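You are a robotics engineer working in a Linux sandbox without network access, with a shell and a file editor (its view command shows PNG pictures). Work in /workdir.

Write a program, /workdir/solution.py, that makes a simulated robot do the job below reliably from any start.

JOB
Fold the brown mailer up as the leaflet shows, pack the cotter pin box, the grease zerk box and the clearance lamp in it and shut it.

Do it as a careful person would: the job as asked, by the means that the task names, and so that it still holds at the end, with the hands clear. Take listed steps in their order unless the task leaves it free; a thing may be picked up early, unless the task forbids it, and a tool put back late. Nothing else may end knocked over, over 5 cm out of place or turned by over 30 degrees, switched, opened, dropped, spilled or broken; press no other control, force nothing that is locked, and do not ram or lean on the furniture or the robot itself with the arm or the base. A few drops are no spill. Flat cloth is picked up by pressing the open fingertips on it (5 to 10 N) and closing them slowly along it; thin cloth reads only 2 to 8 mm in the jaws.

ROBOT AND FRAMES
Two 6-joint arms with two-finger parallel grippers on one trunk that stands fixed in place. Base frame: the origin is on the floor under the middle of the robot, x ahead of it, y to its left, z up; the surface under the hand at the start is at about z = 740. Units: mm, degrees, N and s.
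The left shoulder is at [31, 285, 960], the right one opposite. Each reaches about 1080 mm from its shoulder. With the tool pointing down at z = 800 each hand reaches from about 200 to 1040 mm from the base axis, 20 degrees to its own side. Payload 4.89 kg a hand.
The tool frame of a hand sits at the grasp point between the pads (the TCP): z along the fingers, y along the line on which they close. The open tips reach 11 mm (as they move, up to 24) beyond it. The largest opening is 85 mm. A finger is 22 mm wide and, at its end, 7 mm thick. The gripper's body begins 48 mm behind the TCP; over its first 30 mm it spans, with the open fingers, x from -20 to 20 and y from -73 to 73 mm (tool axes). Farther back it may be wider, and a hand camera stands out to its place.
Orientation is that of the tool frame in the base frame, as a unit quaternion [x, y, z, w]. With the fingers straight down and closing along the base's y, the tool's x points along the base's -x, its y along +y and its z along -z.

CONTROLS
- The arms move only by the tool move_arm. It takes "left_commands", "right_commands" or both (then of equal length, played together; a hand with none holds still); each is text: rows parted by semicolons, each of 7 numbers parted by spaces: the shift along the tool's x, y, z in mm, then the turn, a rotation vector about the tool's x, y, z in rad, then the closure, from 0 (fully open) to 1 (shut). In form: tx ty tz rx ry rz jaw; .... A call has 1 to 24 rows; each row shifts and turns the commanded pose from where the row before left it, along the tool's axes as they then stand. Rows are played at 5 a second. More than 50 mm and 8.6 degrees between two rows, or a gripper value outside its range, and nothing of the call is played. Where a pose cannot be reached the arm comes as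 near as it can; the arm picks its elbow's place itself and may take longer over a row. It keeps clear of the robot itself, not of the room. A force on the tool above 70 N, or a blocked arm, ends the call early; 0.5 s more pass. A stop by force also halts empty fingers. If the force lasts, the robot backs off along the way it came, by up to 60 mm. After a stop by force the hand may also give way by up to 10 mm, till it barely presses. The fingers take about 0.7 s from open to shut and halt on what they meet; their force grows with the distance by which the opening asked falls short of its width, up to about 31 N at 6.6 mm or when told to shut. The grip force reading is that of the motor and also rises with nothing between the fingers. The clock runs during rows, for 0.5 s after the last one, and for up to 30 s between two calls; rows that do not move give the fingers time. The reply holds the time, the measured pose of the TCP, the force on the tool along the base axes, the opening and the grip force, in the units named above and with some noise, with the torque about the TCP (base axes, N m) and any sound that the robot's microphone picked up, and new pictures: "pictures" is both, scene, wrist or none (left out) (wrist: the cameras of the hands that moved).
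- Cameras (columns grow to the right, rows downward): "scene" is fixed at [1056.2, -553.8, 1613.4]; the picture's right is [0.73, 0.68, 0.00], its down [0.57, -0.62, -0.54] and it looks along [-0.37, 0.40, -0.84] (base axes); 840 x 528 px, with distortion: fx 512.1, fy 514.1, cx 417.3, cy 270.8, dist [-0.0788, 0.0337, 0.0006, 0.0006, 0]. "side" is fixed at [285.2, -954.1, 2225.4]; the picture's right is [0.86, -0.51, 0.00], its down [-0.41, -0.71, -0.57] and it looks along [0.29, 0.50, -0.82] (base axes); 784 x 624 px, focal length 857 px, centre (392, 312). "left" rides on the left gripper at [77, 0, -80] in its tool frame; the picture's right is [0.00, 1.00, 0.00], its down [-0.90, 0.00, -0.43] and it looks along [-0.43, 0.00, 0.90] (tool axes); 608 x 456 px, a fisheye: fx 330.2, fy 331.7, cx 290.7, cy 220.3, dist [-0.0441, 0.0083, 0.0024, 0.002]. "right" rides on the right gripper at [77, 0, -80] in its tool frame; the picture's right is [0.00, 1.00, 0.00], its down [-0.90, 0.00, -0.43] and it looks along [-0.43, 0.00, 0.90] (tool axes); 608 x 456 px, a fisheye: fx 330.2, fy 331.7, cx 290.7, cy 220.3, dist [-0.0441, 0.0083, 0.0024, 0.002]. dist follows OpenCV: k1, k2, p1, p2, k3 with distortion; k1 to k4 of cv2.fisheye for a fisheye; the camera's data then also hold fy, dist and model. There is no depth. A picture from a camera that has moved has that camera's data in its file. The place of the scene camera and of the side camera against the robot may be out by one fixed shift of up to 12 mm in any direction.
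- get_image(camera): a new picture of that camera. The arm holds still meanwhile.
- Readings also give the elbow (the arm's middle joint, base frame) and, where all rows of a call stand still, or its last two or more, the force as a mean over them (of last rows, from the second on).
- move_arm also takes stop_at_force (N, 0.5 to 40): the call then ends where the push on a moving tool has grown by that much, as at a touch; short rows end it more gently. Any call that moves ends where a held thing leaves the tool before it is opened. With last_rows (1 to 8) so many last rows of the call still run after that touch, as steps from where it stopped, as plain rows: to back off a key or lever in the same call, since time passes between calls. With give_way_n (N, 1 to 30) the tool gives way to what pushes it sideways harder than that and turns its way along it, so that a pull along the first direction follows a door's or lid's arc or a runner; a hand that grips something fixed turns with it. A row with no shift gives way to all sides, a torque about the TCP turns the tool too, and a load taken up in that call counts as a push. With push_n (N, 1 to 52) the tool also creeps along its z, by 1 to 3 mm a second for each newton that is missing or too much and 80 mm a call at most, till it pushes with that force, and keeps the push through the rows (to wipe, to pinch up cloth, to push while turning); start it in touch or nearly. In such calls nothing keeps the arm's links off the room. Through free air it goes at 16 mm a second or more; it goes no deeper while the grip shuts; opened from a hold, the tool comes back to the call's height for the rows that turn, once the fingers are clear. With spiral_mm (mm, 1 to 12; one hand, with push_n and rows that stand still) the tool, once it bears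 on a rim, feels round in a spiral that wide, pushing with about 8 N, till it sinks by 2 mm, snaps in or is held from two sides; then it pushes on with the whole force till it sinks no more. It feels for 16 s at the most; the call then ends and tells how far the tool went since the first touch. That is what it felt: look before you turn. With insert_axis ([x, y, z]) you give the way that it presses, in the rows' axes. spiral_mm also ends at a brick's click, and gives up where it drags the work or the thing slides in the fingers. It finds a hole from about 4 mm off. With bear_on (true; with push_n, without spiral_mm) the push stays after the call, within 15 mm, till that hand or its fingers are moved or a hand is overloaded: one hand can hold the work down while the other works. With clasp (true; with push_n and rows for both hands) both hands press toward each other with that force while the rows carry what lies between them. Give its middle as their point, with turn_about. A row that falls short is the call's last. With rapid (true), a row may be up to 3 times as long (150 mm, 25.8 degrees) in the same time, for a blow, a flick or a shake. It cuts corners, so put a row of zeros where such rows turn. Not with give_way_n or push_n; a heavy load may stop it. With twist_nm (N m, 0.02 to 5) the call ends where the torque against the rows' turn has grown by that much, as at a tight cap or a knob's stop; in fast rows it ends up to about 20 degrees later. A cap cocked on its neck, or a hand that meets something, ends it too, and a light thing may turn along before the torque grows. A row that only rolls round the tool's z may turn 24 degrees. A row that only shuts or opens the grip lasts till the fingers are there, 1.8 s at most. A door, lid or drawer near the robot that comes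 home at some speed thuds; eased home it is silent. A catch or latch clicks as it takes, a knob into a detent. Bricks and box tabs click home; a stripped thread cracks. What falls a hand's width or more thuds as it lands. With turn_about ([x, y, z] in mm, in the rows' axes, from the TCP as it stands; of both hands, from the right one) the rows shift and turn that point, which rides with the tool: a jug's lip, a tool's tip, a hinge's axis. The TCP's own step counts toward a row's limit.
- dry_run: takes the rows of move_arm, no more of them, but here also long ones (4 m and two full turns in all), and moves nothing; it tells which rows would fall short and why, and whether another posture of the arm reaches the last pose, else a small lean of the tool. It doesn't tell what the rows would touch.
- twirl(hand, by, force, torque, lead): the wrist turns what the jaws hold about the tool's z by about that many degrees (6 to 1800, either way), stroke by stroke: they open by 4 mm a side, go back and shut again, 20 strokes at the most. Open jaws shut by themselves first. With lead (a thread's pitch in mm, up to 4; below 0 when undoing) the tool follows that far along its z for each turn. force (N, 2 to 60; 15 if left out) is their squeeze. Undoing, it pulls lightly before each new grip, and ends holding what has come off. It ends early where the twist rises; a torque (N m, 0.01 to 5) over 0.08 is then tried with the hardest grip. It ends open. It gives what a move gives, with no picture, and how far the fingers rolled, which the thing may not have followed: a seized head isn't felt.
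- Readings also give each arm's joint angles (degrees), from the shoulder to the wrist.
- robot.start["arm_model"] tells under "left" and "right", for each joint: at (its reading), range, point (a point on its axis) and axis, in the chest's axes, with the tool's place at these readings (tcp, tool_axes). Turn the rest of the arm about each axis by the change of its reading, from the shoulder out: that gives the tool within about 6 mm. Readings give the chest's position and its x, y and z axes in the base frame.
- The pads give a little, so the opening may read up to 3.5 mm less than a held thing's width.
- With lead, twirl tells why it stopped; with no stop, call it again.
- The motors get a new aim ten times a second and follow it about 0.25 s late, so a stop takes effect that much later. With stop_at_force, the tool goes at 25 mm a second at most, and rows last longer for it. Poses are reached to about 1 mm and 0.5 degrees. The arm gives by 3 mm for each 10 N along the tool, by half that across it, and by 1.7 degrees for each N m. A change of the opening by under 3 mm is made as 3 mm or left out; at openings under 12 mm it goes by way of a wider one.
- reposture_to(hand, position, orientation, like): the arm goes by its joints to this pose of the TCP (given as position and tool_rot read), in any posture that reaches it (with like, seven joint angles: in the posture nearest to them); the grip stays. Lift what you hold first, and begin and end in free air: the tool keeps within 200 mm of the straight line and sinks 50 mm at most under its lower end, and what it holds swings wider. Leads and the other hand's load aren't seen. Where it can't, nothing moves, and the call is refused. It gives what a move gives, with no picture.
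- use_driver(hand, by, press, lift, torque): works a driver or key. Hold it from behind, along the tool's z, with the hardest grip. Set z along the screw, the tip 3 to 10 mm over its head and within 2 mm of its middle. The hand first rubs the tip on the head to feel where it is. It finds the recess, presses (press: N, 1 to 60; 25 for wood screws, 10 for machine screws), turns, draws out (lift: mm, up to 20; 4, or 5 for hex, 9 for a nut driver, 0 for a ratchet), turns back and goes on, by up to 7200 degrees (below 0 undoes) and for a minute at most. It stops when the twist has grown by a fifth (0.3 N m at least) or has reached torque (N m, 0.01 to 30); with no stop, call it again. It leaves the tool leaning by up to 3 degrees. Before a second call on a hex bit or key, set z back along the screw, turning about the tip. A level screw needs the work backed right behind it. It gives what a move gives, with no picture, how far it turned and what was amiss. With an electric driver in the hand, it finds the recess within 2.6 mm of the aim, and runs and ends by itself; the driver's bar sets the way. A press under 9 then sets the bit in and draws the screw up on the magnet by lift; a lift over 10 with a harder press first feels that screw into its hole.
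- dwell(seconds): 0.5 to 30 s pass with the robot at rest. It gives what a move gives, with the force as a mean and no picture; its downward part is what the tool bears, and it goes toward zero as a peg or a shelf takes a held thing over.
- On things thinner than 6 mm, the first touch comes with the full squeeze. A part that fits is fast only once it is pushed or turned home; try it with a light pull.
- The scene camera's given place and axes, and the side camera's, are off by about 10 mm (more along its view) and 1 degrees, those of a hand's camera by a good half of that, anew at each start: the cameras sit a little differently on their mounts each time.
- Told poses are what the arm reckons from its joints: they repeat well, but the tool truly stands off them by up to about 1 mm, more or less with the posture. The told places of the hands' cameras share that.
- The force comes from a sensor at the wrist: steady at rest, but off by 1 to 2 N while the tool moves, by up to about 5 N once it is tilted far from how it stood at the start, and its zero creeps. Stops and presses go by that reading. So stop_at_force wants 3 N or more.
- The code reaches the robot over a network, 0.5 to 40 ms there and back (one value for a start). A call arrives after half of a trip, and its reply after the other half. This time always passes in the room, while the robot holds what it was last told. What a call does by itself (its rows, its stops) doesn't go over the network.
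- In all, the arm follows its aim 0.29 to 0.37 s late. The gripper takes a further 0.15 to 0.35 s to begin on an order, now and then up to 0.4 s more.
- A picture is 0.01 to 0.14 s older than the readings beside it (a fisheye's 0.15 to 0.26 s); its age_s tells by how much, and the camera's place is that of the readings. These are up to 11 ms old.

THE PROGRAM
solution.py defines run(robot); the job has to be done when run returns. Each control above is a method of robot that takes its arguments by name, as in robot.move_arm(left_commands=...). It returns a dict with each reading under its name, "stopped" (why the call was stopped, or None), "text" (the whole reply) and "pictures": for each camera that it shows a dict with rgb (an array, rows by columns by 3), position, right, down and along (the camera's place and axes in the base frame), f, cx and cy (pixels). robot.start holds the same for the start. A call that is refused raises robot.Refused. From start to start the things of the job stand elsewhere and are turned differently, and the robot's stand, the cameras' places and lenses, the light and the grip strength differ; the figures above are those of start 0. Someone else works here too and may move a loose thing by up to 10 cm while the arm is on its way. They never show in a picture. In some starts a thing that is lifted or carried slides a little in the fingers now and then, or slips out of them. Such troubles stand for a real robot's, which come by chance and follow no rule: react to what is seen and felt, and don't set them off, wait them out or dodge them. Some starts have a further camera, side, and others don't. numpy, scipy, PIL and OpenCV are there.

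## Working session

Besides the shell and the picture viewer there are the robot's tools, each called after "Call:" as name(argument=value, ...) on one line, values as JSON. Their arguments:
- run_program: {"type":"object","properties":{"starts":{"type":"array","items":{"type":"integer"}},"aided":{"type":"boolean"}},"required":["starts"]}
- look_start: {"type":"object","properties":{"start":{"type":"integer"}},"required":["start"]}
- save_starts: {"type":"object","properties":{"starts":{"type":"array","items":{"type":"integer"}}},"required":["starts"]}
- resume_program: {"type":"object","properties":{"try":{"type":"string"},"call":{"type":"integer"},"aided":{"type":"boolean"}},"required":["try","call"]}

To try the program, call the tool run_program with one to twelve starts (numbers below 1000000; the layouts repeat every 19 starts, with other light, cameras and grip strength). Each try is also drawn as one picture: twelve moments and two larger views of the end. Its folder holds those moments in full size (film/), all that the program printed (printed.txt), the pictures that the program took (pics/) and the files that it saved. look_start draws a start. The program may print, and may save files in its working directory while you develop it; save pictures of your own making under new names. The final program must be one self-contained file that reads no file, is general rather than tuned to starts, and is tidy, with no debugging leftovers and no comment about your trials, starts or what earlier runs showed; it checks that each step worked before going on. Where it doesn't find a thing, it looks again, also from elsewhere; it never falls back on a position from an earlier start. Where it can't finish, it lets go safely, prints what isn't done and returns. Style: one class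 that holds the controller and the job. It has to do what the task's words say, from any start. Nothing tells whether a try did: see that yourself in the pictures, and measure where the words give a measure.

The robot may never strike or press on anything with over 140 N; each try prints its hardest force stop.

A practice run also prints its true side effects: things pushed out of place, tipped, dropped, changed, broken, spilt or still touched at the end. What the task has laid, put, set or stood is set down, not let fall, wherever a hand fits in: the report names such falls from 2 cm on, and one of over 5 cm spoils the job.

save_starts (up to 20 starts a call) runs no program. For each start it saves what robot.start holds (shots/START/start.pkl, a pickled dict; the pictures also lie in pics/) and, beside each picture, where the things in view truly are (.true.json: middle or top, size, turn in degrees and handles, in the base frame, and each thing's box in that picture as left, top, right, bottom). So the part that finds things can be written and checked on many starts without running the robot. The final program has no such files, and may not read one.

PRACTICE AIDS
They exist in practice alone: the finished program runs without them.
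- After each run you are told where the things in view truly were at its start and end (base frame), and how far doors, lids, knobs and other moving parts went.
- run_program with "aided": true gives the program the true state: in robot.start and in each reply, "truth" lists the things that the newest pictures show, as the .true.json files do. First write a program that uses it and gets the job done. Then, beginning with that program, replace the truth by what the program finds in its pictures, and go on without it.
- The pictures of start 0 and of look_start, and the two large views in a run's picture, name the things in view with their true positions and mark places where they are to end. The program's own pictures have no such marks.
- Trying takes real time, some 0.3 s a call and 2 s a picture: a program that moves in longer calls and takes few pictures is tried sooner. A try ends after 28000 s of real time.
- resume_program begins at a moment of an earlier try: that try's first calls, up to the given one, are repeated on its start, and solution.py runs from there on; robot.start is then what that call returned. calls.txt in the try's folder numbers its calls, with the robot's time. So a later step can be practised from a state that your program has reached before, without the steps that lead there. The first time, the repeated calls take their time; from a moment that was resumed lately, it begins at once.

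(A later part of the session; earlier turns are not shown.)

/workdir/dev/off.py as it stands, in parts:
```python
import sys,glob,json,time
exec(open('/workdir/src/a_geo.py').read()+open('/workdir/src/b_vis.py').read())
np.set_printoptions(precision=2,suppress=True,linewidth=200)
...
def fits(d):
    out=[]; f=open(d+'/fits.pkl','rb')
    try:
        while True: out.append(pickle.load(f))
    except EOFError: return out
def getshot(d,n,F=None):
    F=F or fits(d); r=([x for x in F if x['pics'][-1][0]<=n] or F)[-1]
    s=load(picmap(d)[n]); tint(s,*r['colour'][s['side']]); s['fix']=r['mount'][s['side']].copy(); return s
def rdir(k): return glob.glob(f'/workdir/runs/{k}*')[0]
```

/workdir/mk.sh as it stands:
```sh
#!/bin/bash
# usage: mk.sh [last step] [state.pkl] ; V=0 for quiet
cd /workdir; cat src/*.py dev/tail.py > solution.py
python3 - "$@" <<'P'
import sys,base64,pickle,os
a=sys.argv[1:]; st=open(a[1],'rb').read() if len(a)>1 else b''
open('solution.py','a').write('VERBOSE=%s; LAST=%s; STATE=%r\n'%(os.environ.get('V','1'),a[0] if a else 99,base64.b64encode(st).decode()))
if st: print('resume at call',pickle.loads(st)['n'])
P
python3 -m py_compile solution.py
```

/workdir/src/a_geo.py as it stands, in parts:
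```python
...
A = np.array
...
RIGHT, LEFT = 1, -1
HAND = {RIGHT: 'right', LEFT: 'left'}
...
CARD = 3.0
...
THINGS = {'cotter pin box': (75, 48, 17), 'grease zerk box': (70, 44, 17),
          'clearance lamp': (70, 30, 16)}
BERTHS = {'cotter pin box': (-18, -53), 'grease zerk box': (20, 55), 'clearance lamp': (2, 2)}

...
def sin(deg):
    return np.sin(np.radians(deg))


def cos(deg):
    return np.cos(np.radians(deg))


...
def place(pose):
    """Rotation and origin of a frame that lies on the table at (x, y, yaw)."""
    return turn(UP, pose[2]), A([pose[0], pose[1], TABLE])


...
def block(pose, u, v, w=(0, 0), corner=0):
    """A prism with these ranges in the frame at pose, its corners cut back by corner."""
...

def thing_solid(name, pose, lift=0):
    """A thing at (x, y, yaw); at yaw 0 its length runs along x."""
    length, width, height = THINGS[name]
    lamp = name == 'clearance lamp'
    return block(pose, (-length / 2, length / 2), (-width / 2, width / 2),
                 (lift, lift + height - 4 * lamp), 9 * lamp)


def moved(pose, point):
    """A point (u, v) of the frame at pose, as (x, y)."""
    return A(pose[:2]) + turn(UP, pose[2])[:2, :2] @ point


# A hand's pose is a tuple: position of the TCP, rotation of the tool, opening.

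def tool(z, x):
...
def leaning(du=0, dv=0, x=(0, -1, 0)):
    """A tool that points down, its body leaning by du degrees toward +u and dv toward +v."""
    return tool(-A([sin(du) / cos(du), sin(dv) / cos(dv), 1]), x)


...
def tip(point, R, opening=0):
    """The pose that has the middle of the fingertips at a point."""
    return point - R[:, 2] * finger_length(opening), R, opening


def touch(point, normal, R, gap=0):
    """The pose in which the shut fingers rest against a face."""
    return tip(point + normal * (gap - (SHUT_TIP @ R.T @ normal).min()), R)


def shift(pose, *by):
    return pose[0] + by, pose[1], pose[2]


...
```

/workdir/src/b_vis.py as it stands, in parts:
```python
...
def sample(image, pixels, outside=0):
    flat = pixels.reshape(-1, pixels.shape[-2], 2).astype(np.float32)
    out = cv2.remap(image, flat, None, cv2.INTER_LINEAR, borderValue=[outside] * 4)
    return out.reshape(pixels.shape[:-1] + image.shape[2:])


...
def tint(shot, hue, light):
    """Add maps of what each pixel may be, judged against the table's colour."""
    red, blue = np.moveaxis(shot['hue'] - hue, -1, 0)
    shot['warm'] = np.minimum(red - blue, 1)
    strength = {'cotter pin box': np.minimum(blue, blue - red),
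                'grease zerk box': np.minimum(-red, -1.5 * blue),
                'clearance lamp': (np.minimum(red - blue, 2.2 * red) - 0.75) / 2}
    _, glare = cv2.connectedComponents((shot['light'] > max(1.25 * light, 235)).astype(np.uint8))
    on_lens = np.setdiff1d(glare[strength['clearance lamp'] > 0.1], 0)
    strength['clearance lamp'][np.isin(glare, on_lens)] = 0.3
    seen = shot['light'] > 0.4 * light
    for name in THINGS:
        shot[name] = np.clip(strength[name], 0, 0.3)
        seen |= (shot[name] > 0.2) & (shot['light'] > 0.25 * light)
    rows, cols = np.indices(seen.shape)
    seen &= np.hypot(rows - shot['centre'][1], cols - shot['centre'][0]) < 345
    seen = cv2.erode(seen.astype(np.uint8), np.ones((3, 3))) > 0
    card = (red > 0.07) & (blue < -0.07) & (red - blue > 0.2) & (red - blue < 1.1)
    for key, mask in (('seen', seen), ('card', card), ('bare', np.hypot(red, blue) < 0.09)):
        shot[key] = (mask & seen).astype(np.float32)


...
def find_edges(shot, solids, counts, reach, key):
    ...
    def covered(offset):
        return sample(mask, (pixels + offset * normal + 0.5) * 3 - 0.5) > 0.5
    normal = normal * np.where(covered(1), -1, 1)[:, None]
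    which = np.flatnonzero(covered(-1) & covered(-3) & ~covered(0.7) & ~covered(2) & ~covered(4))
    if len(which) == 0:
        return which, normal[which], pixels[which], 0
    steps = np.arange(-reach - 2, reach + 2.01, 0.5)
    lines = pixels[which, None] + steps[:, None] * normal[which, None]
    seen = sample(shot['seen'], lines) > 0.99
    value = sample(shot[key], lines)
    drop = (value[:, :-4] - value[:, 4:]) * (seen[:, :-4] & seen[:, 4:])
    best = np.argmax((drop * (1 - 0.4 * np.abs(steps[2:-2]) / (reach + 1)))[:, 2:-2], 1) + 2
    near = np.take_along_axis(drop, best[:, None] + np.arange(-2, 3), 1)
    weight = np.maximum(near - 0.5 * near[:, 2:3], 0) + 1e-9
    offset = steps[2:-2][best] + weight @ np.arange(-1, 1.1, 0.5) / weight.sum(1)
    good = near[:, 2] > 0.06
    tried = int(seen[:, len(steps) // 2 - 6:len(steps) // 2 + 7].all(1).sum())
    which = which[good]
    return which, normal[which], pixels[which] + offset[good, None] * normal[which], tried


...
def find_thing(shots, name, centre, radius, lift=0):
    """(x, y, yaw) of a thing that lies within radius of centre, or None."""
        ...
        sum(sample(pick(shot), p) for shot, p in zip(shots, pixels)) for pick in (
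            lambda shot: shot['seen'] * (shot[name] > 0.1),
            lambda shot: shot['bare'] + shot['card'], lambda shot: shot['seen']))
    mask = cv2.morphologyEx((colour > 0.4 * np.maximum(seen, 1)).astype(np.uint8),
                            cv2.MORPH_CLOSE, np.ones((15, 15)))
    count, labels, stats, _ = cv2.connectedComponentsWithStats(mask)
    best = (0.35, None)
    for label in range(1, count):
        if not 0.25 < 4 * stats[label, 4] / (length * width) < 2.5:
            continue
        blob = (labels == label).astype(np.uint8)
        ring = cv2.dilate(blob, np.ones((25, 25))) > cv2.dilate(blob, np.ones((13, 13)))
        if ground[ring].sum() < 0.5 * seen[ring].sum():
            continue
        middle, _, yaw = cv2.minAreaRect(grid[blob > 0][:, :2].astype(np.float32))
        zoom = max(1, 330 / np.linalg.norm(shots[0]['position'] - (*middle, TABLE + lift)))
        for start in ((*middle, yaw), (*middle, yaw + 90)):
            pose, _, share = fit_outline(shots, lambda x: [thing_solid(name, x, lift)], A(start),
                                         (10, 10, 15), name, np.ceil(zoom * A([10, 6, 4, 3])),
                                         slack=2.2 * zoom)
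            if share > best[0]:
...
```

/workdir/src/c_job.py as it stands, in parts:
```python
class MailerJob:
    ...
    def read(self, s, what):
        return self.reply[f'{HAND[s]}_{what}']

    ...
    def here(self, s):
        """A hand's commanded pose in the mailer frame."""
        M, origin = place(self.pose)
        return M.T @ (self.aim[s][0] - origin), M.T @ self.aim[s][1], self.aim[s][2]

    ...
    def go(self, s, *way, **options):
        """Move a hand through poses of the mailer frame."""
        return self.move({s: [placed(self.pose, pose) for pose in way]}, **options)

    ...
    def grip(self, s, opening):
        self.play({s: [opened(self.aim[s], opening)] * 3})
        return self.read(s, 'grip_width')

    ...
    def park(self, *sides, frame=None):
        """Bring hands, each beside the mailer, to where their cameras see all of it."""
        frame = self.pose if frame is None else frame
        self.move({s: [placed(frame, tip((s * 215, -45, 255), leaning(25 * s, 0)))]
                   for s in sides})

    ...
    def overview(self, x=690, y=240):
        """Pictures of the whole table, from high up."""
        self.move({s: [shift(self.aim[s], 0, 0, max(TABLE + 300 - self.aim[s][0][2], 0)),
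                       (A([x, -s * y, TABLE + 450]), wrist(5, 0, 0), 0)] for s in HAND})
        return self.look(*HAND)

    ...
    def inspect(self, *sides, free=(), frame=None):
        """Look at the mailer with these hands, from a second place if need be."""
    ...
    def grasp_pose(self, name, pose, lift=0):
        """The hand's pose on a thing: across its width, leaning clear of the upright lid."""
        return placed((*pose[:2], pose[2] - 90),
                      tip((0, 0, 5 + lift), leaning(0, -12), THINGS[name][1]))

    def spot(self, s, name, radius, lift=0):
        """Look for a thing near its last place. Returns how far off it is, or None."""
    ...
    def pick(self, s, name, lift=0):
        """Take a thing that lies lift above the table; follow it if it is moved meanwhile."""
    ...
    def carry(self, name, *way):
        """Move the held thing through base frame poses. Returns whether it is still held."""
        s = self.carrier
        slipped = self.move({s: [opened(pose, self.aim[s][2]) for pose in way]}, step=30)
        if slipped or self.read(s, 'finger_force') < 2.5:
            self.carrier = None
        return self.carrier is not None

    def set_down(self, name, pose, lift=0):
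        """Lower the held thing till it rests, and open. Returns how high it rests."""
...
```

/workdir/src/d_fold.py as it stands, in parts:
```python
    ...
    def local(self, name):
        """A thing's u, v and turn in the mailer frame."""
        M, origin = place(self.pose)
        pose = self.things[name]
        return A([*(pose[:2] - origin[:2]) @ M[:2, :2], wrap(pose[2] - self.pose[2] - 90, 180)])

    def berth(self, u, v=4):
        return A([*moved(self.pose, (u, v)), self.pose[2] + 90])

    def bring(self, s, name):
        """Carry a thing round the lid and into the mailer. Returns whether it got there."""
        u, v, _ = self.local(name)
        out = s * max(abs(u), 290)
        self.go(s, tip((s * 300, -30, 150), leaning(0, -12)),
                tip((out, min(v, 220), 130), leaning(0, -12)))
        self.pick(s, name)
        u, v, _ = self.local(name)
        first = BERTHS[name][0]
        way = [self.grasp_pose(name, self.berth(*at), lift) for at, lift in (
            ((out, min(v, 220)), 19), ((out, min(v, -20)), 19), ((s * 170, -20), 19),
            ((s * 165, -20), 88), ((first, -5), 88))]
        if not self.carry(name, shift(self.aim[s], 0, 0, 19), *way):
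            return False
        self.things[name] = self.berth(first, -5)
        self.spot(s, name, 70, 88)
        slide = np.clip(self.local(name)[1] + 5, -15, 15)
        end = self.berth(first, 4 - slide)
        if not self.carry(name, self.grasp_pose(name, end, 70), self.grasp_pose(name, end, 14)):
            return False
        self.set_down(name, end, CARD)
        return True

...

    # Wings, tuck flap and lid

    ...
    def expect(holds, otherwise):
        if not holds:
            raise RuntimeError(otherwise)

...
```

View /workdir/v/a.png

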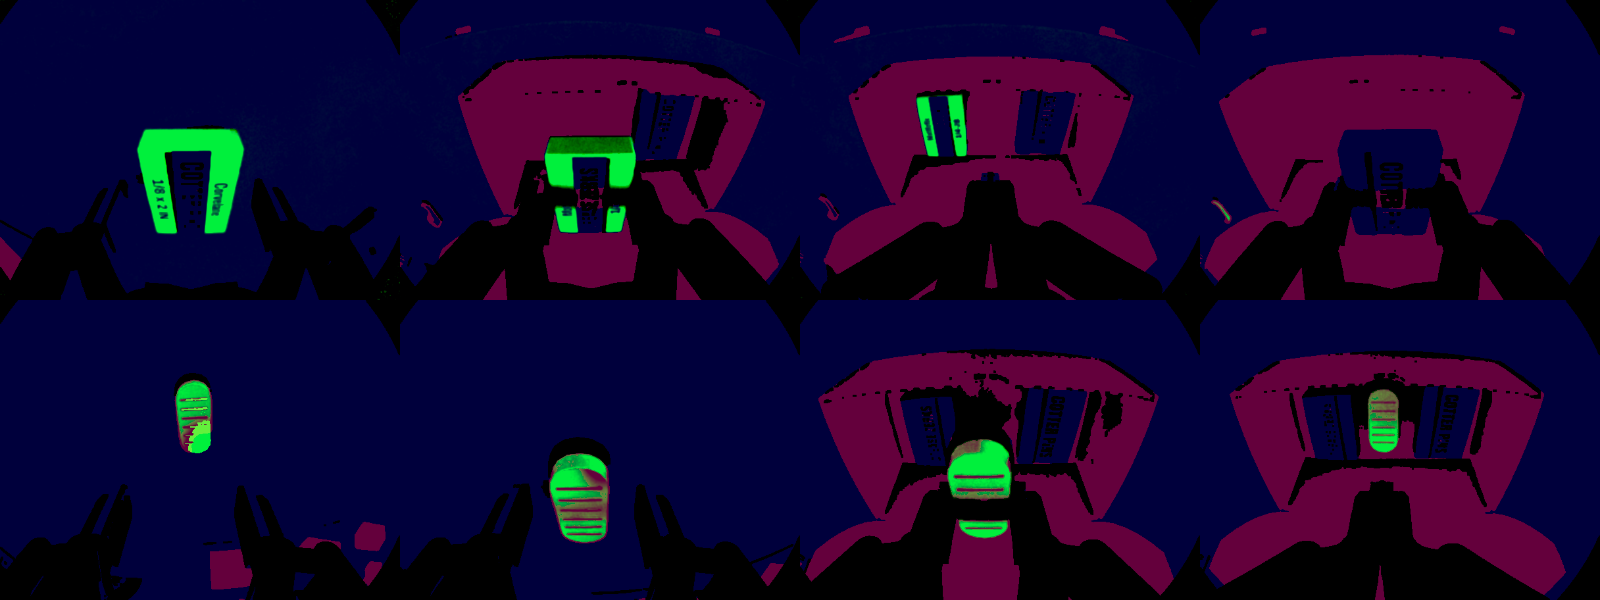

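```bash
cd /workdir; python3 - <<'E'
s=open('src/a_geo.py').read()
a=s.index("def thing_solid"); b=s.index("def moved(")
s=s[:a]+'''def thing_solid(name, pose, lift=0):
    """The coloured part of a thing at (x, y, yaw); at yaw 0 its length runs along x."""
    length, width, height = THINGS[name]
    if name != 'clearance lamp':
        return block(pose, (-length / 2, length / 2), (-width / 2, width / 2), (lift, lift + height))
    arc = np.arange(-90, 91, 30)
    lens = []
    for straight, radius, w in ((20, 14, 5.5), (16, 12.5, height)):
        end = np.column_stack([straight + radius * cos(arc), radius * sin(arc), 0 * arc + lift + w])
        lens.append(np.vstack([end, end * (-1, -1, 1)]))
    M, origin = place(pose)
    return A(lens) @ M.T + origin


'''+s[b:]
s=s.replace("'cotter pin box': (-18, -53), 'grease zerk box': (20, 55), 'clearance lamp': (2, 2)","'cotter pin box': (-18, -53), 'grease zerk box': (20, 55), 'clearance lamp': (2, 2)")
open('src/a_geo.py','w').write(s)
s=open('src/b_vis.py').read()
s=s.replace("(np.minimum(red - blue, 2.2 * red) - 0.75) / 2}","(np.minimum(red - blue, 2.2 * red) - 0.65) / 1.5}")
s=s.replace("""    seen = sample(shot['seen'], lines) > 0.99
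""","""    seen = sample(shot['seen'] if key == 'warm' else np.ones_like(shot['seen']), lines) > 0.99
""")
s=s.replace("""    tried = int(seen[:, len(steps) // 2 - 6:len(steps) // 2 + 7].all(1).sum())
""","""    tried = np.sum(good | seen[:, np.abs(steps) <= 3].all(1))
""")
s=s.replace("if not 0.25 < 4 * stats[label, 4] / (length * width) < 2.5:","if not 0.25 < 4 * stats[label, 4] / (length * width) < 3:")
s=s.replace("if ground[ring].sum() < 0.5 * seen[ring].sum():","if not lift and ground[ring].sum() < 0.4 * seen[ring].sum():")
open('src/b_vis.py','w').write(s)
s=open('src/d_fold.py').read()
a=s.index("    def bring(self"); b=s.index("    # Wings, tuck flap")
s=s[:a]+'''    def inside(self, name):
        return (np.abs(self.local(name)[:2]) < (90, 55)).all()

    def bring(self, s, name, u):
        """Carry a thing round the lid and set it down in the mailer, unless it slips."""
        R = leaning(0, -12)
        if self.inside(name):
            self.go(s, tip((0, -8, 130), R))
            self.pick(s, name, CARD)
            way = []
        else:
            side, back, _ = self.local(name)
            side = s * max(abs(side), 290)
            self.go(s, tip((s * 300, -30, 150), R), tip((side, min(back, 220), 130), R))
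            self.pick(s, name)
            back = min(self.local(name)[1], 220)
            way = [self.grasp_pose(name, self.berth(*at), lift) for at, lift in (
                ((side, back), 19), ((side, -5), 19), ((s * 170, -5), 19), ((s * 165, -5), 86))]
        way += [self.grasp_pose(name, self.berth(u, -5), 86)]
        if not self.carry(name, shift(self.aim[s], 0, 0, 19), *way):
            return
        self.things[name] = self.berth(u, -5)
        self.spot(s, name, 70, 86)
        slide = np.clip(self.local(name)[1] + 5, -12, 12)
        end = self.berth(u, 4 - slide)
        if self.carry(name, self.grasp_pose(name, end, 70), self.grasp_pose(name, end, 20)):
            self.set_down(name, end, CARD)
            self.things[name] = self.berth(u, 4)

    def push(self, name, u):
        """Push a thing sideways, where the open hand does not fit; the other hand is a stop."""
        now, v, angle = self.local(name)
        s = RIGHT if u > 0 else LEFT
        half = THINGS[name][1] / 2 + 11
        start = now - s * (half + 8 + 15 * abs(sin(angle)))
        R, v = leaning(0, -12), np.clip(v, -8, 8)
        stop = touch(A([s * 99.7, 0, 25]), A([s, 0, 0]), leaning(50 * s, 0), 0.5)
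        if self.here(s)[0][0] * s < 150:
            self.leave(s)
        self.go(s, shift(stop, 70 * s, 0, 90), shift(stop, 15 * s, 0, 0), stop)
        if self.here(-s)[0][0] * -s > 150:
            self.go(-s, tip((-s * 200, -50, 150), R), tip((start, -8, 110), R))
        self.go(-s, tip((start, v, 45), R, self.aim[-s][2]))
        self.grip(-s, 0)
        if not self.go(-s, tip((start, v, 9), R), step=5, stop_at_force=5):
            self.go(-s, tip((u - s * half, v, 9), R), tip((u - s * (half + 5), v, 12), R), step=6)
            self.things[name] = self.berth(u, v)
        self.go(s, shift(stop, 15 * s, 0, 0), shift(stop, 130 * s, -20, 130))
        return -s

    def leave(self, s):
        """Take a hand out of the mailer, to its own side."""
        R, opening = leaning(0, -12), self.aim[s][2]
        u, _, w = self.here(s)[0]
        self.go(s, tip((u, -10, max(w, 115)), R, opening), tip((s * 215, -70, 150), R, opening))

    def check_on(self, s, name):
        """Find where a thing lies now: in the mailer, or else on the table."""
        u, v, w = self.here(s)[0]
        if abs(u) > 150:
            self.go(s, shift(self.here(s), 0, 0, max(130 - w, 0)),
                    tip((s * max(abs(u), 300), min(v, 220), 150), leaning(0, -12)),
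                    tip((s * 300, -50, 150), leaning(0, -12)))
        else:
            self.go(s, shift(self.here(s), 0, -10, max(140 - w, 0)))
        self.go(s, tip((-s * 25, -22, 135), leaning(0, -14, (s, 0, 0))))
        expected, self.things[name] = self.things[name], self.berth(0, 0)
        found = self.spot(s, name, 125, CARD) is not None and self.inside(name)
        self.go(s, tip((s * 215, -70, 180), leaning(0, -14, (s, -1, 0))))
        self.inspect(*HAND, free=('lid',))
        if not found:
            self.things[name] = expected
            if self.spot(s, name, 400) is None:
                self.things[name] = find_thing(self.overview(), name, (750, 0), 720)
                self.park(*HAND)
                self.expect(self.things[name] is not None, f'the {name} is not to be found')

    def pack(self, name):
        """The two boxes go to the sides, the lamp between them."""
        first, last = BERTHS[name]
        if first == last:
            edges = [self.local(other)[0] - np.sign(BERTHS[other][1]) * THINGS[other][1] / 2
                     for other in THINGS if other != name]
            first = last = np.mean(edges)
        for attempt in range(7):
            u, v, angle = self.local(name)
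            lies_well = self.inside(name) and abs(angle) < 14 and -9 < v < 19
            short = (last - u) * np.sign(last) * (first != last)
            if lies_well and (short < 3 or attempt > 3):
                return
            s = RIGHT if u > 0 else LEFT
            if not self.inside(name) or (not lies_well and abs(u) < 28 and abs(angle) < 40):
                self.go(-s, tip((-s * 300, -45, 255), leaning(-25 * s, 0)))
                self.bring(s, name, first)
                if first != last and self.placed_well:
                    s = self.push(name, last)
            elif short >= 3:
                s = self.push(name, last)
            else:
                break
            self.check_on(s, name)
        self.expect(self.inside(name), f'the {name} does not get into the mailer')

'''+s[b:]
s=s.replace("""                self.bring(s, name, first)
                if first != last and self.placed_well:""","""                if self.bring(s, name, first) and first != last:""")
s=s.replace("""        if not self.carry(name, shift(self.aim[s], 0, 0, 19), *way):
            return
""","""        if not self.carry(name, shift(self.aim[s], 0, 0, 19), *way):
            return False
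""").replace("""        if self.carry(name, self.grasp_pose(name, end, 70), self.grasp_pose(name, end, 20)):
            self.set_down(name, end, CARD)
            self.things[name] = self.berth(u, 4)
""","""        if not self.carry(name, self.grasp_pose(name, end, 70), self.grasp_pose(name, end, 20)):
            return False
        self.set_down(name, end, CARD)
        self.things[name] = self.berth(u, 4)
        return True
""").replace('"""Carry a thing round the lid and set it down in the mailer, unless it slips."""','"""Carry a thing round the lid and set it down in the mailer; False if it slips."""')
s=s.replace('''"""Push a thing sideways, where the open hand does not fit; the other hand is a stop."""''','''"""Push a thing to where the open hand does not fit. Returns the hand that pushed."""''')
open('src/d_fold.py','w').write(s)
E
cd dev; cat > t9.py <<'E'
from off import *
d=rdir('035'); F=fits(d); N=list(THINGS)
for n,k,c,lift,T in ((199,0,(819,194),0,(819,194,29)),(203,0,(819,194),0,(791,123,29)),(214,0,(791,123),0,(791,123,29)),(220,0,(575,-41),86,(0,0,0)),(230,0,(577,-3),3,(577,-3,-2)),(250,1,(575,-75),86,(0,0,0)),(260,1,(583,-107),3,(583,-107,1)),(270,2,(781,-380),0,(781,-380,1)),(273,2,(781,-380),0,(781,-380,1)),(280,2,(781,-380),0,(781,-380,1)),(286,2,(575,-55),88,(0,0,0)),(293,2,(576,-58),3,(576,-58,0)),(293,1,(576,-58),3,(583,-107,1)),(260,2,(576,-58),3,(0,0,0)),(230,1,(576,-58),3,(0,0,0))):
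    p=find_thing([getshot(d,n,F)],N[k],c,125,lift); print(n,N[k][:5],None if p is None else p-T)
E
python3 t9.py
```

```text
199 cotte [ 0.45 -0.07 -0.66]
203 cotte [-2.89 -1.4  -0.1 ]
214 cotte [0.31 0.02 0.52]
220 cotte [578.18 -41.54   1.79]
230 cotte [ 5.06 -4.43 -2.5 ]
250 greas [577.4  -73.92  -1.05]
260 greas [ 4.45  6.81 -2.26]
270 clear [-2.12 -0.21 -1.12]
273 clear [-1.25 -0.53 -1.52]
280 clear [-1.98  0.   -1.27]
286 clear [571.78 -54.83   1.8 ]
293 clear [9.18 1.61 0.21]
293 greas [ 4.84  2.53 -5.32]
260 clear None
230 greas None
```

```bash
cd /workdir; V=0 ./mk.sh
```

```text
(no output)
```

Call:
run_program(starts=[3,7,14], aided=true)

```text
start 3: the program ran to its end; ended at 373 s after 190 calls; force stops 0; side effects: order box front is still touched; picture: runs/036_start3/film.png
truly, at the start (base frame, mm): brown mailer middle [793.0, -116.0, 741.0], turned 158.0 degrees; cotter pin box middle [625.0, 197.0, 748.0], turned 165.0 degrees; brown mailer inside top [792.0, -120.0, 743.0], turned 158.0 degrees; grease zerk box middle [852.0, 198.0, 748.0], turned -45.0 degrees; clearance lamp middle [655.0, -458.0, 748.0], turned -112.0 degrees; brown mailer right lid wing middle [619.0, -245.0, 741.0], turned to 0.0 degrees (shut 90.0, open 0.0); brown mailer right back ear middle [648.0, -157.0, 741.0], turned to 0.0 degrees (shut 90.0, open 0.0); brown mailer right inner wall middle [594.0, -37.0, 741.0], turned to 0.0 degrees (shut 90.0, open 0.0); brown mailer right front ear middle [715.0, 13.0, 741.0], turned to -0.0 degrees (shut 90.0, open 0.0); brown mailer right wall top middle [631.0, -52.0, 741.0], turned to 0.0 degrees (shut 90.0, open 0.0); brown mailer lid middle [725.0, -288.0, 741.0], turned to -0.0 degrees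 (shut 90.0, open 0.0); brown mailer tuck flap middle [693.0, -369.0, 741.0], turned to -0.0 degrees (shut 90.0, open 0.0); brown mailer right outer wall middle [668.0, -66.0, 741.0], turned to -0.0 degrees (shut 90.0, open 0.0); brown mailer back wall middle [759.0, -203.0, 741.0], turned to -0.0 degrees (shut 90.0, open 0.0)
truly, at the end (base frame, mm): brown mailer middle [634.0, -85.0, 743.0], turned -95.0 degrees; cotter pin box middle [675.0, 276.0, 748.0], turned -179.0 degrees; brown mailer inside top [638.0, -85.0, 744.0], turned -95.0 degrees; grease zerk box middle [852.0, 198.0, 748.0], turned -45.0 degrees; clearance lamp middle [655.0, -458.0, 748.0], turned -112.0 degrees; brown mailer front wall middle [569.0, -79.0, 778.0], turned to 75.5 degrees (shut 90.0, open 0.0); brown mailer right front ear middle [586.0, -176.0, 782.0], turned to 89.3 degrees (shut 90.0, open 0.0); brown mailer right inner wall middle [625.0, -197.0, 822.0], turned to 64.9 degrees (shut 90.0, open 0.0); brown mailer right outer wall middle [624.0, -206.0, 770.0], turned to 51.2 degrees (shut 90.0, open 0.0); brown mailer right back ear middle [661.0, -183.0, 779.0], turned to 89.6 degrees (shut 90.0, open 0.0); brown mailer back wall middle [695.0, -90.0, 779.0], turned to 84.2 degrees (shut 90.0, open 0.0); brown mailer right wall top middle [622.0, -229.0, 802.0], turned to 36.6 degrees (shut 90.0, open 0.0); brown mailer left front ear middle [577.0, 41.0, 777.0], turned to -7.4 degrees (shut 90.0, open 0.0); brown mailer lid middle [704.0, -92.0, 870.0], turned to 0.4 degrees (shut 90.0, open 0.0); brown mailer right lid wing middle [693.0, -206.0, 868.0], turned to 1.3 degrees (shut 90.0, open 0.0); brown mailer left outer wall middle [646.0, 50.0, 744.0], turned to 0.0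 degrees (shut 90.0, open 0.0)
truly, parts that move: brown mailer right lid wing turns from 90 (shut) to 0 (open) degrees: 0 at the start, -0.5 to 1.5 on the way, 1.3 at the end; brown mailer right back ear turns from 90 (shut) to 0 (open) degrees: 0 at the start, -21.5 to 156.1 on the way, 89.6 at the end; brown mailer right inner wall turns from 90 (shut) to 0 (open) degrees: 0 at the start, 0 to 110.1 on the way, 64.9 at the end; brown mailer right front ear turns from 90 (shut) to 0 (open) degrees: -0 at the start, -18.6 to 154.4 on the way, 89.3 at the end; brown mailer right wall top turns from 90 (shut) to 0 (open) degrees: 0 at the start, 0 to 80.2 on the way, 36.6 at the end; brown mailer lid turns from 90 (shut) to 0 (open) degrees: -0 at the start, -1 to 8.9 on the way, 0.4 at the end; brown mailer tuck flap turns from 90 (shut) to 0 (open) degrees: -0 at the start, -0 to 0.6 on the way, 0.5 at the end; brown mailer right outer wall turns from 90 (shut) to 0 (open) degrees: -0 at the start, -0.1 to 90.4 on the way, 51.2 at the end
FAILED left side wall 189 the front wall is not in the fingers ['<lambda>', 'lock_side', 'grip_front', 'expect', 'expect']

start 7: the program ran to its end; ended at 709 s after 381 calls; force stops 0; side effects: none; picture: runs/036_start7/film.png
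truly, at the start (base frame, mm): brown mailer middle [622.0, 180.0, 741.0], turned -63.0 degrees; cotter pin box middle [661.0, 526.0, 748.0], turned -11.0 degrees; brown mailer inside top [626.0, 182.0, 743.0], turned -63.0 degrees; grease zerk box middle [834.0, 540.0, 748.0], turned -95.0 degrees; clearance lamp middle [643.0, -226.0, 748.0], turned -89.0 degrees; brown mailer left inner wall middle [524.0, 371.0, 741.0], turned to 0.0 degrees (shut 90.0, open 0.0); brown mailer left back ear middle [649.0, 329.0, 741.0], turned to 0.0 degrees (shut 90.0, open 0.0); brown mailer left lid wing middle [733.0, 366.0, 741.0], turned to 0.0 degrees (shut 90.0, open 0.0); brown mailer left wall top middle [542.0, 336.0, 741.0], turned to 0.0 degrees (shut 90.0, open 0.0); brown mailer left outer wall middle [560.0, 300.0, 741.0], turned to -0.0 degrees (shut 90.0, open 0.0); brown mailer right front ear middle [595.0, 32.0, 741.0], turned to -0.0 degrees (shut 90.0, open 0.0); brown mailer right outer wall middle [684.0, 60.0, 741.0], turned to -0.0 degrees (shut 90.0, open 0.0); brown mailer right wall top middle [702.0, 25.0, 741.0], turned to 0.0 degrees (shut 90.0, open 0.0); brown mailer right inner wall middle [720.0, -10.0, 741.0], turned to 0.0 degrees (shut 90.0, open 0.0); brown mailer front wall middle [540.0, 138.0, 741.0], turned to -0.0 degrees (shut 90.0, open 0.0); brown mailer left front ear middle [486.0, 245.0, 741.0], turned to -0.0 degrees (shut 90.0, open 0.0)
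truly, at the end (base frame, mm): brown mailer middle [577.0, 59.0, 741.0], turned -87.0 degrees; cotter pin box middle [580.0, 112.0, 751.0], turned 3.0 degrees; brown mailer inside top [581.0, 59.0, 743.0], turned -87.0 degrees; grease zerk box middle [586.0, 40.0, 751.0], turned -177.0 degrees; clearance lamp middle [578.0, 74.0, 768.0], turned 3.0 degrees; brown mailer back wall middle [634.0, 62.0, 778.0], turned to 89.3 degrees (shut 90.0, open 0.0); brown mailer left back ear middle [604.0, 156.0, 777.0], turned to 89.5 degrees (shut 90.0, open 0.0); brown mailer lid middle [637.0, 63.0, 869.0], turned to -1.2 degrees (shut 90.0, open 0.0); brown mailer left lid wing middle [605.0, 146.0, 870.0], turned to 94.0 degrees (shut 90.0, open 0.0); brown mailer left inner wall middle [572.0, 150.0, 778.0], turned to 85.6 degrees (shut 90.0, open 0.0); brown mailer left wall top middle [572.0, 154.0, 814.0], turned to 93.9 degrees (shut 90.0, open 0.0); brown mailer left outer wall middle [572.0, 158.0, 778.0], turned to 89.6 degrees (shut 90.0, open 0.0); brown mailer left front ear middle [541.0, 152.0, 777.0], turned to 89.5 degrees (shut 90.0, open 0.0); brown mailer front wall middle [521.0, 56.0, 778.0], turned to 90.0 degrees (shut 90.0, open 0.0); brown mailer tuck flap middle [613.0, 61.0, 945.0], turned to 51.5 degrees (shut 90.0, open 0.0); brown mailer right lid wing middle [614.0, -24.0, 870.0], turned to 93.6 degrees (shut 90.0, open 0.0)
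truly, parts that move: brown mailer left inner wall turns from 90 (shut) to 0 (open) degrees: 0 at the start, 0 to 99.6 on the way, 85.6 at the end; brown mailer left back ear turns from 90 (shut) to 0 (open) degrees: 0 at the start, -21.1 to 155.3 on the way, 89.5 at the end; brown mailer left lid wing turns from 90 (shut) to 0 (open) degrees: 0 at the start, 0 to 163.9 on the way, 94 at the end; brown mailer left wall top turns from 90 (shut) to 0 (open) degrees: 0 at the start, -0.6 to 98.8 on the way, 93.9 at the end; brown mailer left outer wall turns from 90 (shut) to 0 (open) degrees: -0 at the start, -0.1 to 90.3 on the way, 89.6 at the end; brown mailer right front ear turns from 90 (shut) to 0 (open) degrees: -0 at the start, -20.1 to 154.1 on the way, 89.5 at the end; brown mailer right outer wall turns from 90 (shut) to 0 (open) degrees: -0 at the start, -0 to 90.4 on the way, 89.6 at the end; brown mailer right wall top turns from 90 (shut) to 0 (open) degrees: 0 at the start, 0 to 90.5 on the way, 90.2 at the end
FAILED shutting the lid 380 a place is out of reach of the right hand ['shut_lid', 'go', 'move', 'play']

start 14: the program ran to its end; ended at 723 s after 394 calls; force stops 0; side effects: none; picture: runs/036_start14/film.png
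truly, at the start (base frame, mm): brown mailer middle [703.0, -171.0, 741.0], turned -50.0 degrees; cotter pin box middle [599.0, 398.0, 748.0], turned 168.0 degrees; brown mailer inside top [706.0, -168.0, 743.0], turned -50.0 degrees; grease zerk box middle [648.0, 206.0, 748.0], turned -92.0 degrees; clearance lamp middle [669.0, -431.0, 748.0], turned 23.0 degrees; brown mailer left inner wall middle [566.0, -7.0, 741.0], turned to 0.0 degrees (shut 90.0, open 0.0); brown mailer left wall top middle [591.0, -37.0, 741.0], turned to 0.0 degrees (shut 90.0, open 0.0); brown mailer left outer wall middle [617.0, -67.0, 741.0], turned to -0.0 degrees (shut 90.0, open 0.0); brown mailer left back ear middle [697.0, -20.0, 741.0], turned to 0.0 degrees (shut 90.0, open 0.0); brown mailer left lid wing middle [772.0, 34.0, 741.0], turned to 0.0 degrees (shut 90.0, open 0.0); brown mailer left front ear middle [556.0, -137.0, 741.0], turned to -0.0 degrees (shut 90.0, open 0.0); brown mailer front wall middle [632.0, -230.0, 741.0], turned to 0.0 degrees (shut 90.0, open 0.0); brown mailer right front ear middle [710.0, -322.0, 741.0], turned to -0.0 degrees (shut 90.0, open 0.0); brown mailer back wall middle [775.0, -111.0, 741.0], turned to -0.0 degrees (shut 90.0, open 0.0); brown mailer lid middle [845.0, -53.0, 741.0], turned to -0.0 degrees (shut 90.0, open 0.0); brown mailer right outer wall middle [790.0, -275.0, 741.0], turned to -0.0 degrees (shut 90.0, open 0.0)
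truly, at the end (base frame, mm): brown mailer middle [569.0, -64.0, 741.0], turned -85.0 degrees; cotter pin box middle [573.0, -10.0, 751.0], turned -179.0 degrees; brown mailer inside top [573.0, -63.0, 743.0], turned -85.0 degrees; grease zerk box middle [576.0, -87.0, 751.0], turned -176.0 degrees; brown mailer left wall top middle [562.0, 31.0, 814.0], turned to 93.0 degrees (shut 90.0, open 0.0); brown mailer right wall top middle [577.0, -158.0, 815.0], turned to 89.1 degrees (shut 90.0, open 0.0); brown mailer left outer wall middle [561.0, 35.0, 778.0], turned to 89.6 degrees (shut 90.0, open 0.0); brown mailer left front ear middle [530.0, 29.0, 777.0], turned to 89.5 degrees (shut 90.0, open 0.0); brown mailer left lid wing middle [564.0, 22.0, 786.0], turned to 93.2 degrees (shut 90.0, open 0.0); brown mailer right outer wall middle [577.0, -162.0, 778.0], turned to 89.6 degrees (shut 90.0, open 0.0); brown mailer right front ear middle [545.0, -161.0, 777.0], turned to 89.5 degrees (shut 90.0, open 0.0); brown mailer right lid wing middle [577.0, -147.0, 786.0], turned to 95.8 degrees (shut 90.0, open 0.0); brown mailer right inner wall middle [576.0, -155.0, 779.0], turned to 90.3 degrees (shut 90.0, open 0.0); brown mailer left inner wall middle [562.0, 28.0, 778.0], turned to 86.4 degrees (shut 90.0, open 0.0); brown mailer left back ear middle [592.0, 34.0, 776.0], turned to 89.5 degrees (shut 90.0, open 0.0); brown mailer right back ear middle [607.0, -156.0, 776.0], turned to 89.5 degrees (shut 90.0, open 0.0)
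truly, parts that move: brown mailer left inner wall turns from 90 (shut) to 0 (open) degrees: 0 at the start, 0 to 109 on the way, 86.4 at the end; brown mailer left wall top turns from 90 (shut) to 0 (open) degrees: 0 at the start, -0.6 to 99.3 on the way, 93 at the end; brown mailer left outer wall turns from 90 (shut) to 0 (open) degrees: -0 at the start, -0.2 to 90.4 on the way, 89.6 at the end; brown mailer left back ear turns from 90 (shut) to 0 (open) degrees: 0 at the start, -22.1 to 159.8 on the way, 89.5 at the end; brown mailer left lid wing turns from 90 (shut) to 0 (open) degrees: 0 at the start, 0 to 162.9 on the way, 93.2 at the end; brown mailer left front ear turns from 90 (shut) to 0 (open) degrees: -0 at the start, -20.4 to 153.4 on the way, 89.5 at the end; brown mailer front wall turns from 90 (shut) to 0 (open) degrees: 0 at the start, -5 to 145.4 on the way, 89.3 at the end; brown mailer right front ear turns from 90 (shut) to 0 (open) degrees: -0 at the start, -20.4 to 154.7 on the way, 89.5 at the end
DONE 394
```

```bash
cd /workdir; for s in 3 7 14; do echo "--- $s"; grep '^#' runs/036_start$s/log.txt | cut -c3-150 | grep -v '^==' ; done | sed 's/  */ /g; s/loc ok //' | awk 'BEGIN{ORS="\n"}{print}' | head -150
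```

```text
--- 3
4 [ 793.7 -116.8 -201.8] 0.94 err [ 0.7 -0.8 0.2] 
8 spot cotter 2 [ 269.2 -229.6 -83.8] err [ 4.1 -0.5 -0.6] z0
12 spot cotter 0 [ 269.3 -229.6 -83.8] err [ 4. -0.5 -0.6] z0
23 [ 793.9 -117. -201.8] 0.95 err [ 0.9 -1. 0.2] 
goal [624.5 -70. -90. ] edge 539.5 leaflet 1022.0
30 [ 746.4 -34.7 -206. ] 0.91 err [ 1.4 -1.7 0. ] 
37 [ 722.4 -12.8 -206.2] 0.88 err [ 1.4 -0.8 -0.2] 
44 [ 693.4 -1.9 -175.7] 0.90 err [ 1.4 -0.9 -0.7] 
51 [ 660.7 -11.3 -156.1] 0.92 err [ 1.7 -0.3 -0.1] 
58 [ 644.8 -25.2 -131.6] 0.89 err [ 1.8 -0.2 -0.6] 
65 [ 622.1 -53.3 -103.2] 0.87 err [ 2.1 -0.3 -0.2] 
72 [627.3 -69.5 -92.4] 0.89 err [ 2.3 -0.5 -0.4] 
98 [625.8 -68.3 -92. ] 0.90 err [0.8 0.7 0. ] 
115 [619.1 -61.9 -89.6] 0.92 err [ 0.1 -0.9 0.4] Fr53/52 Ba41/41 Li0/1
138 [624.1 -60.2 -88.8] 0.81 err [1.1 0.8 0.2] Fr89/? Ba85/? Li1/?
144 [625.2 -60.1 -89. ] 0.84 err [1.2 0.9 0. ] Ba83/83 Li0/1
160 [624.7 -59.9 -89. ] 0.86 err [ 0.7 1.1 -0. ] Ba83/83 Li1/1 rfe90/90 rbe90/90
186 [625.6 -59.4 -88.8] 0.74 err [1.6 1.6 0.2] Ba84/? Li0/? ro90/51 rr92/47 ri88/63
EXPECT the front wall is not in the fingers
--- 7
4 [615. 180.5 -62.7] 0.92 err [-7. 0.5 0.3] 
8 spot cleara 8 [ 372.2 -158.5 63.5] err [ 1.7 3.1 -0.3] z0
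12 spot cleara 0 [ 372.1 -158.5 63.7] err [ 1.7 3.2 -0. ] z0
23 [614.6 180. -62.8] 0.91 err [-7.4 0. 0.2] 
goal [564.5 50. -90. ] edge 479.5 leaflet 994.0
30 [577.3 54. -63.5] 0.76 err [-7.7 0. -0.5] 
37 [565.6 43.2 -85. ] 0.70 err [-7.4 0.2 0. ] 
44 [565. 49.2 -89.5] 0.69 err [-7. 0.2 -0.5] 
70 [572.7 49.5 -89.3] 0.86 err [ 0.7 0.5 -0.3] 
87 [569. 52.6 -87.8] 0.87 err [-0. -1.4 0.2] Fr53/51 Ba41/40 Li0/1
110 [573.3 54.8 -87.1] 0.80 err [ 1.3 0.8 -0.1] Fr89/? Ba85/? Li1/?
116 [575.1 55.7 -86.9] 0.81 err [2.1 0.7 0.1] Ba83/82 Li0/1
132 [574.9 56. -87.1] 0.80 err [ 0.9 1. -0.1] Ba84/83 Li1/1 rfe90/90 rbe90/90
158 [574.5 55.9 -87. ] 0.87 err [1.5 0.9 0. ] Ba89/? Li1/?
164 [575.5 56.3 -86.5] 0.79 err [1.5 1.3 0.5] Ba90/88 Li-1/1
176 [575.1 55.4 -86.5] 0.78 err [1.1 0.4 0.5] Ba91/89 Li-0/1 lfe90/90 lbe90/90
202 [575.5 56. -87. ] 0.96 err [ 1.5 1. -0. ] Ba90/? Li1/?
207 spot cotter 10 [-465.2 110.1 -14.2] err [ 0.2 0.3 -0.2] z0
211 spot cotter 1 [-465.2 109.4 -14.3] err [-0.6 0.3 -0.3] z0
217 spot cotter 1 [-18.4 -4.9 -1.4] err [ 0.6 0.2 -1.4] z87
233 spot cotter 56 [-53.3 4.8 -5.7] err [ 0.5 1.5 -6.7] z3
238 [575.4 58.3 -86.9] 0.95 err [1.4 0.3 0.1] Li1/?
243 spot grease 7 [-467.7 283.4 81.6] err [-0.9 0.7 -0.3] z0
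247 spot grease 1 [-466.9 283.1 81.1] err [-1.2 -0.2 -0.8] z0
253 spot grease 4 [19.9 -6.5 -4.1] err [-1.9 0.1 -4. ] z84
266 spot grease 24 [20.4 6.5 -4.9] err [ 0.1 -0.7 -4.8] z3
271 [575.6 58.6 -86.9] 0.96 err [1.6 0.6 0.1] Li1/?
281 spot grease 24 [20.7 6.5 -4.8] err [ 0.2 -0.7 -4.7] z3
286 [576. 58.6 -87. ] 0.96 err [1. 0.6 0. ] Li1/?
296 spot grease 24 [20.6 6.2 -4.5] err [ 0.3 -0.6 -4.4] z3
301 [576.1 58.7 -86.9] 0.96 err [1.1 0.7 0.1] Li1/?
311 spot grease 23 [20. 6.2 -4.3] err [ 0.4 -1. -4.3] z3
316 [576.1 59.3 -87. ] 0.95 err [1.1 1.3 0. ] Li1/?
321 spot cleara 10 [353. 38.4 -4. ] err [3.2 0.7 0. ] z0
325 spot cleara 0 [353.1 38.3 -3.4] err [3.1 0.7 0.6] z0
330 spot cleara 3 [-13.6 -2.7 -0.4] err [4.7 0.7 0.7] z88
338 spot cleara 19 [-19.1 2. -0.1] err [ 3.1 5.4 -0.1] z20
343 [576.2 59.1 -86.9] 0.96 err [1.2 1.1 0.1] Li1/?
357 [576.7 59.4 -86.7] 0.96 err [1.7 0.4 0.3] Li-1/? lw94/94
379 [578.8 60. -86.8] 0.98 err [1.8 1. 0.2] Li-1/? Fl51/52 rw91/94 lw94/94
--- 14
4 [ 698.8 -169.5 -49.9] 0.95 err [-4.2 1.5 0.1] 
8 spot grease 8 [-317.8 200.2 48.8] err [-0.7 -3.5 0.9] z0
12 spot grease 2 [-319.5 201.7 49. ] err [-0.6 -1.2 1.1] z0
23 [ 699. -169.4 -50. ] 0.95 err [-4. 1.6 0. ] 
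goal [568.5 -70. -90. ] edge 483.5 leaflet 1010.0
30 [ 615.2 -127.6 -47.5] 0.83 err [-4.8 2.4 -0.5] 
37 [ 587.2 -114.7 -47.3] 0.81 err [-4.8 2.3 -0.3] 
44 [565.1 -87. -79.8] 0.70 err [-4.9 2. 0.2] 
51 [569.8 -70.1 -88.6] 0.76 err [-5.2 1.9 0.4] 
77 [574.6 -71.4 -88.7] 0.88 err [-0.4 0.6 0.3] 
94 [569.2 -67.3 -86.6] 0.88 err [ 0.2 -1.3 0.4] Fr52/51 Ba41/40 Li0/1
117 [573.5 -65.7 -85.7] 0.81 err [1.5 0.3 0.3] Fr88/? Ba85/? Li1/?
123 [574.2 -64.4 -85.8] 0.83 err [1.2 0.6 0.2] Ba83/82 Li0/1
139 [574. -64.5 -85.9] 0.85 err [1. 0.5 0.1] Ba84/83 Li1/1 rfe90/90 rbe90/90
164 [574.1 -64.6 -85.7] 0.90 err [1.1 0.4 0.3] Ba89/? Li0/?
170 [574.6 -65.1 -85.4] 0.73 err [ 0.6 0.9 -0.4] Ba90/88 Li-1/1
182 [574.8 -64.9 -85.5] 0.68 err [0.8 0.1 0.5] Ba90/89 Li0/1 lfe90/89 lbe90/93
207 [575.2 -65.1 -85.7] 0.96 err [1.2 0.9 0.3] Ba90/? Li1/?
212 spot cotter 8 [-460.1 57.7 -16.6] err [-0.5 0.1 -0.3] z0
216 spot cotter 1 [-460.4 57.1 -17.2] err [-1.2 0.3 -0.9] z0
222 spot cotter 2 [-17.4 -5.3 -2.7] err [-1.4 -0.1 -3.4] z86
238 spot cotter 61 [-55.6 3.9 -11.4] err [-3.1 3.7 -7.2] z3
243 [575.3 -63.5 -85.7] 0.95 err [1.3 0.5 0.3] Li1/?
248 spot grease 4 [-314.4 90.1 -5. ] err [-1.7 0.8 -0.7] z0
252 spot grease 1 [-314.4 89.6 -6.1] err [-2.2 0.8 -1.8] z0
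257 spot grease 3 [18.6 -3. -1.8] err [-0.2 -0.2 -2.5] z87
270 spot grease 23 [20. 5.4 -4.3] err [ 0.2 0. -4.9] z3
275 [575.3 -63.3 -85.6] 0.96 err [1.3 0.7 0.4] Li1/?
285 spot grease 24 [20.5 5.9 -5.2] err [ 0.7 -0.3 -5.8] z3
290 [575.3 -63.3 -85.7] 0.95 err [0.3 0.7 0.3] Li1/?
300 spot grease 24 [20.4 5.8 -5.1] err [ 0.6 -0.2 -5.7] z3
305 [575.5 -63.4 -85.7] 0.96 err [0.5 0.6 0.3] Li1/?
315 spot grease 24 [20.6 5.6 -5.2] err [ 0.7 -0.5 -5.9] z3
320 [575.6 -63.1 -85.7] 0.97 err [0.6 0.9 0.3] Li1/?
325 spot cleara 5 [372.4 67.6 18.7] err [ 1.8 1.5 -0. ] z0
329 spot cleara 0 [372.6 67.5 19. ] err [1.7 1.4 0.3] z0
334 spot cleara 2 [-16.5 -3.4 -0.8] err [ 2.9 1.1 -0.5] z87
342 spot cleara 23 [-22.4 2.4 -0.5] err [ 1.3 7.4 -0.2] z20
347 [575.7 -63.2 -85.6] 0.96 err [0.7 0.8 0.4] Li1/?
361 [575.7 -63.5 -85.6] 0.97 err [0.7 0.5 0.4] Li-1/? lw93/93
383 [576.5 -63.2 -85.4] 0.98 err [ 0.5 0.8 -0.4] Li-1/? Fl50/50 rw94/96 lw94/93
394 [568.5 -63.5 -85.4] 0.97 err [-0.5 0.5 -0.4] Li90/?
```

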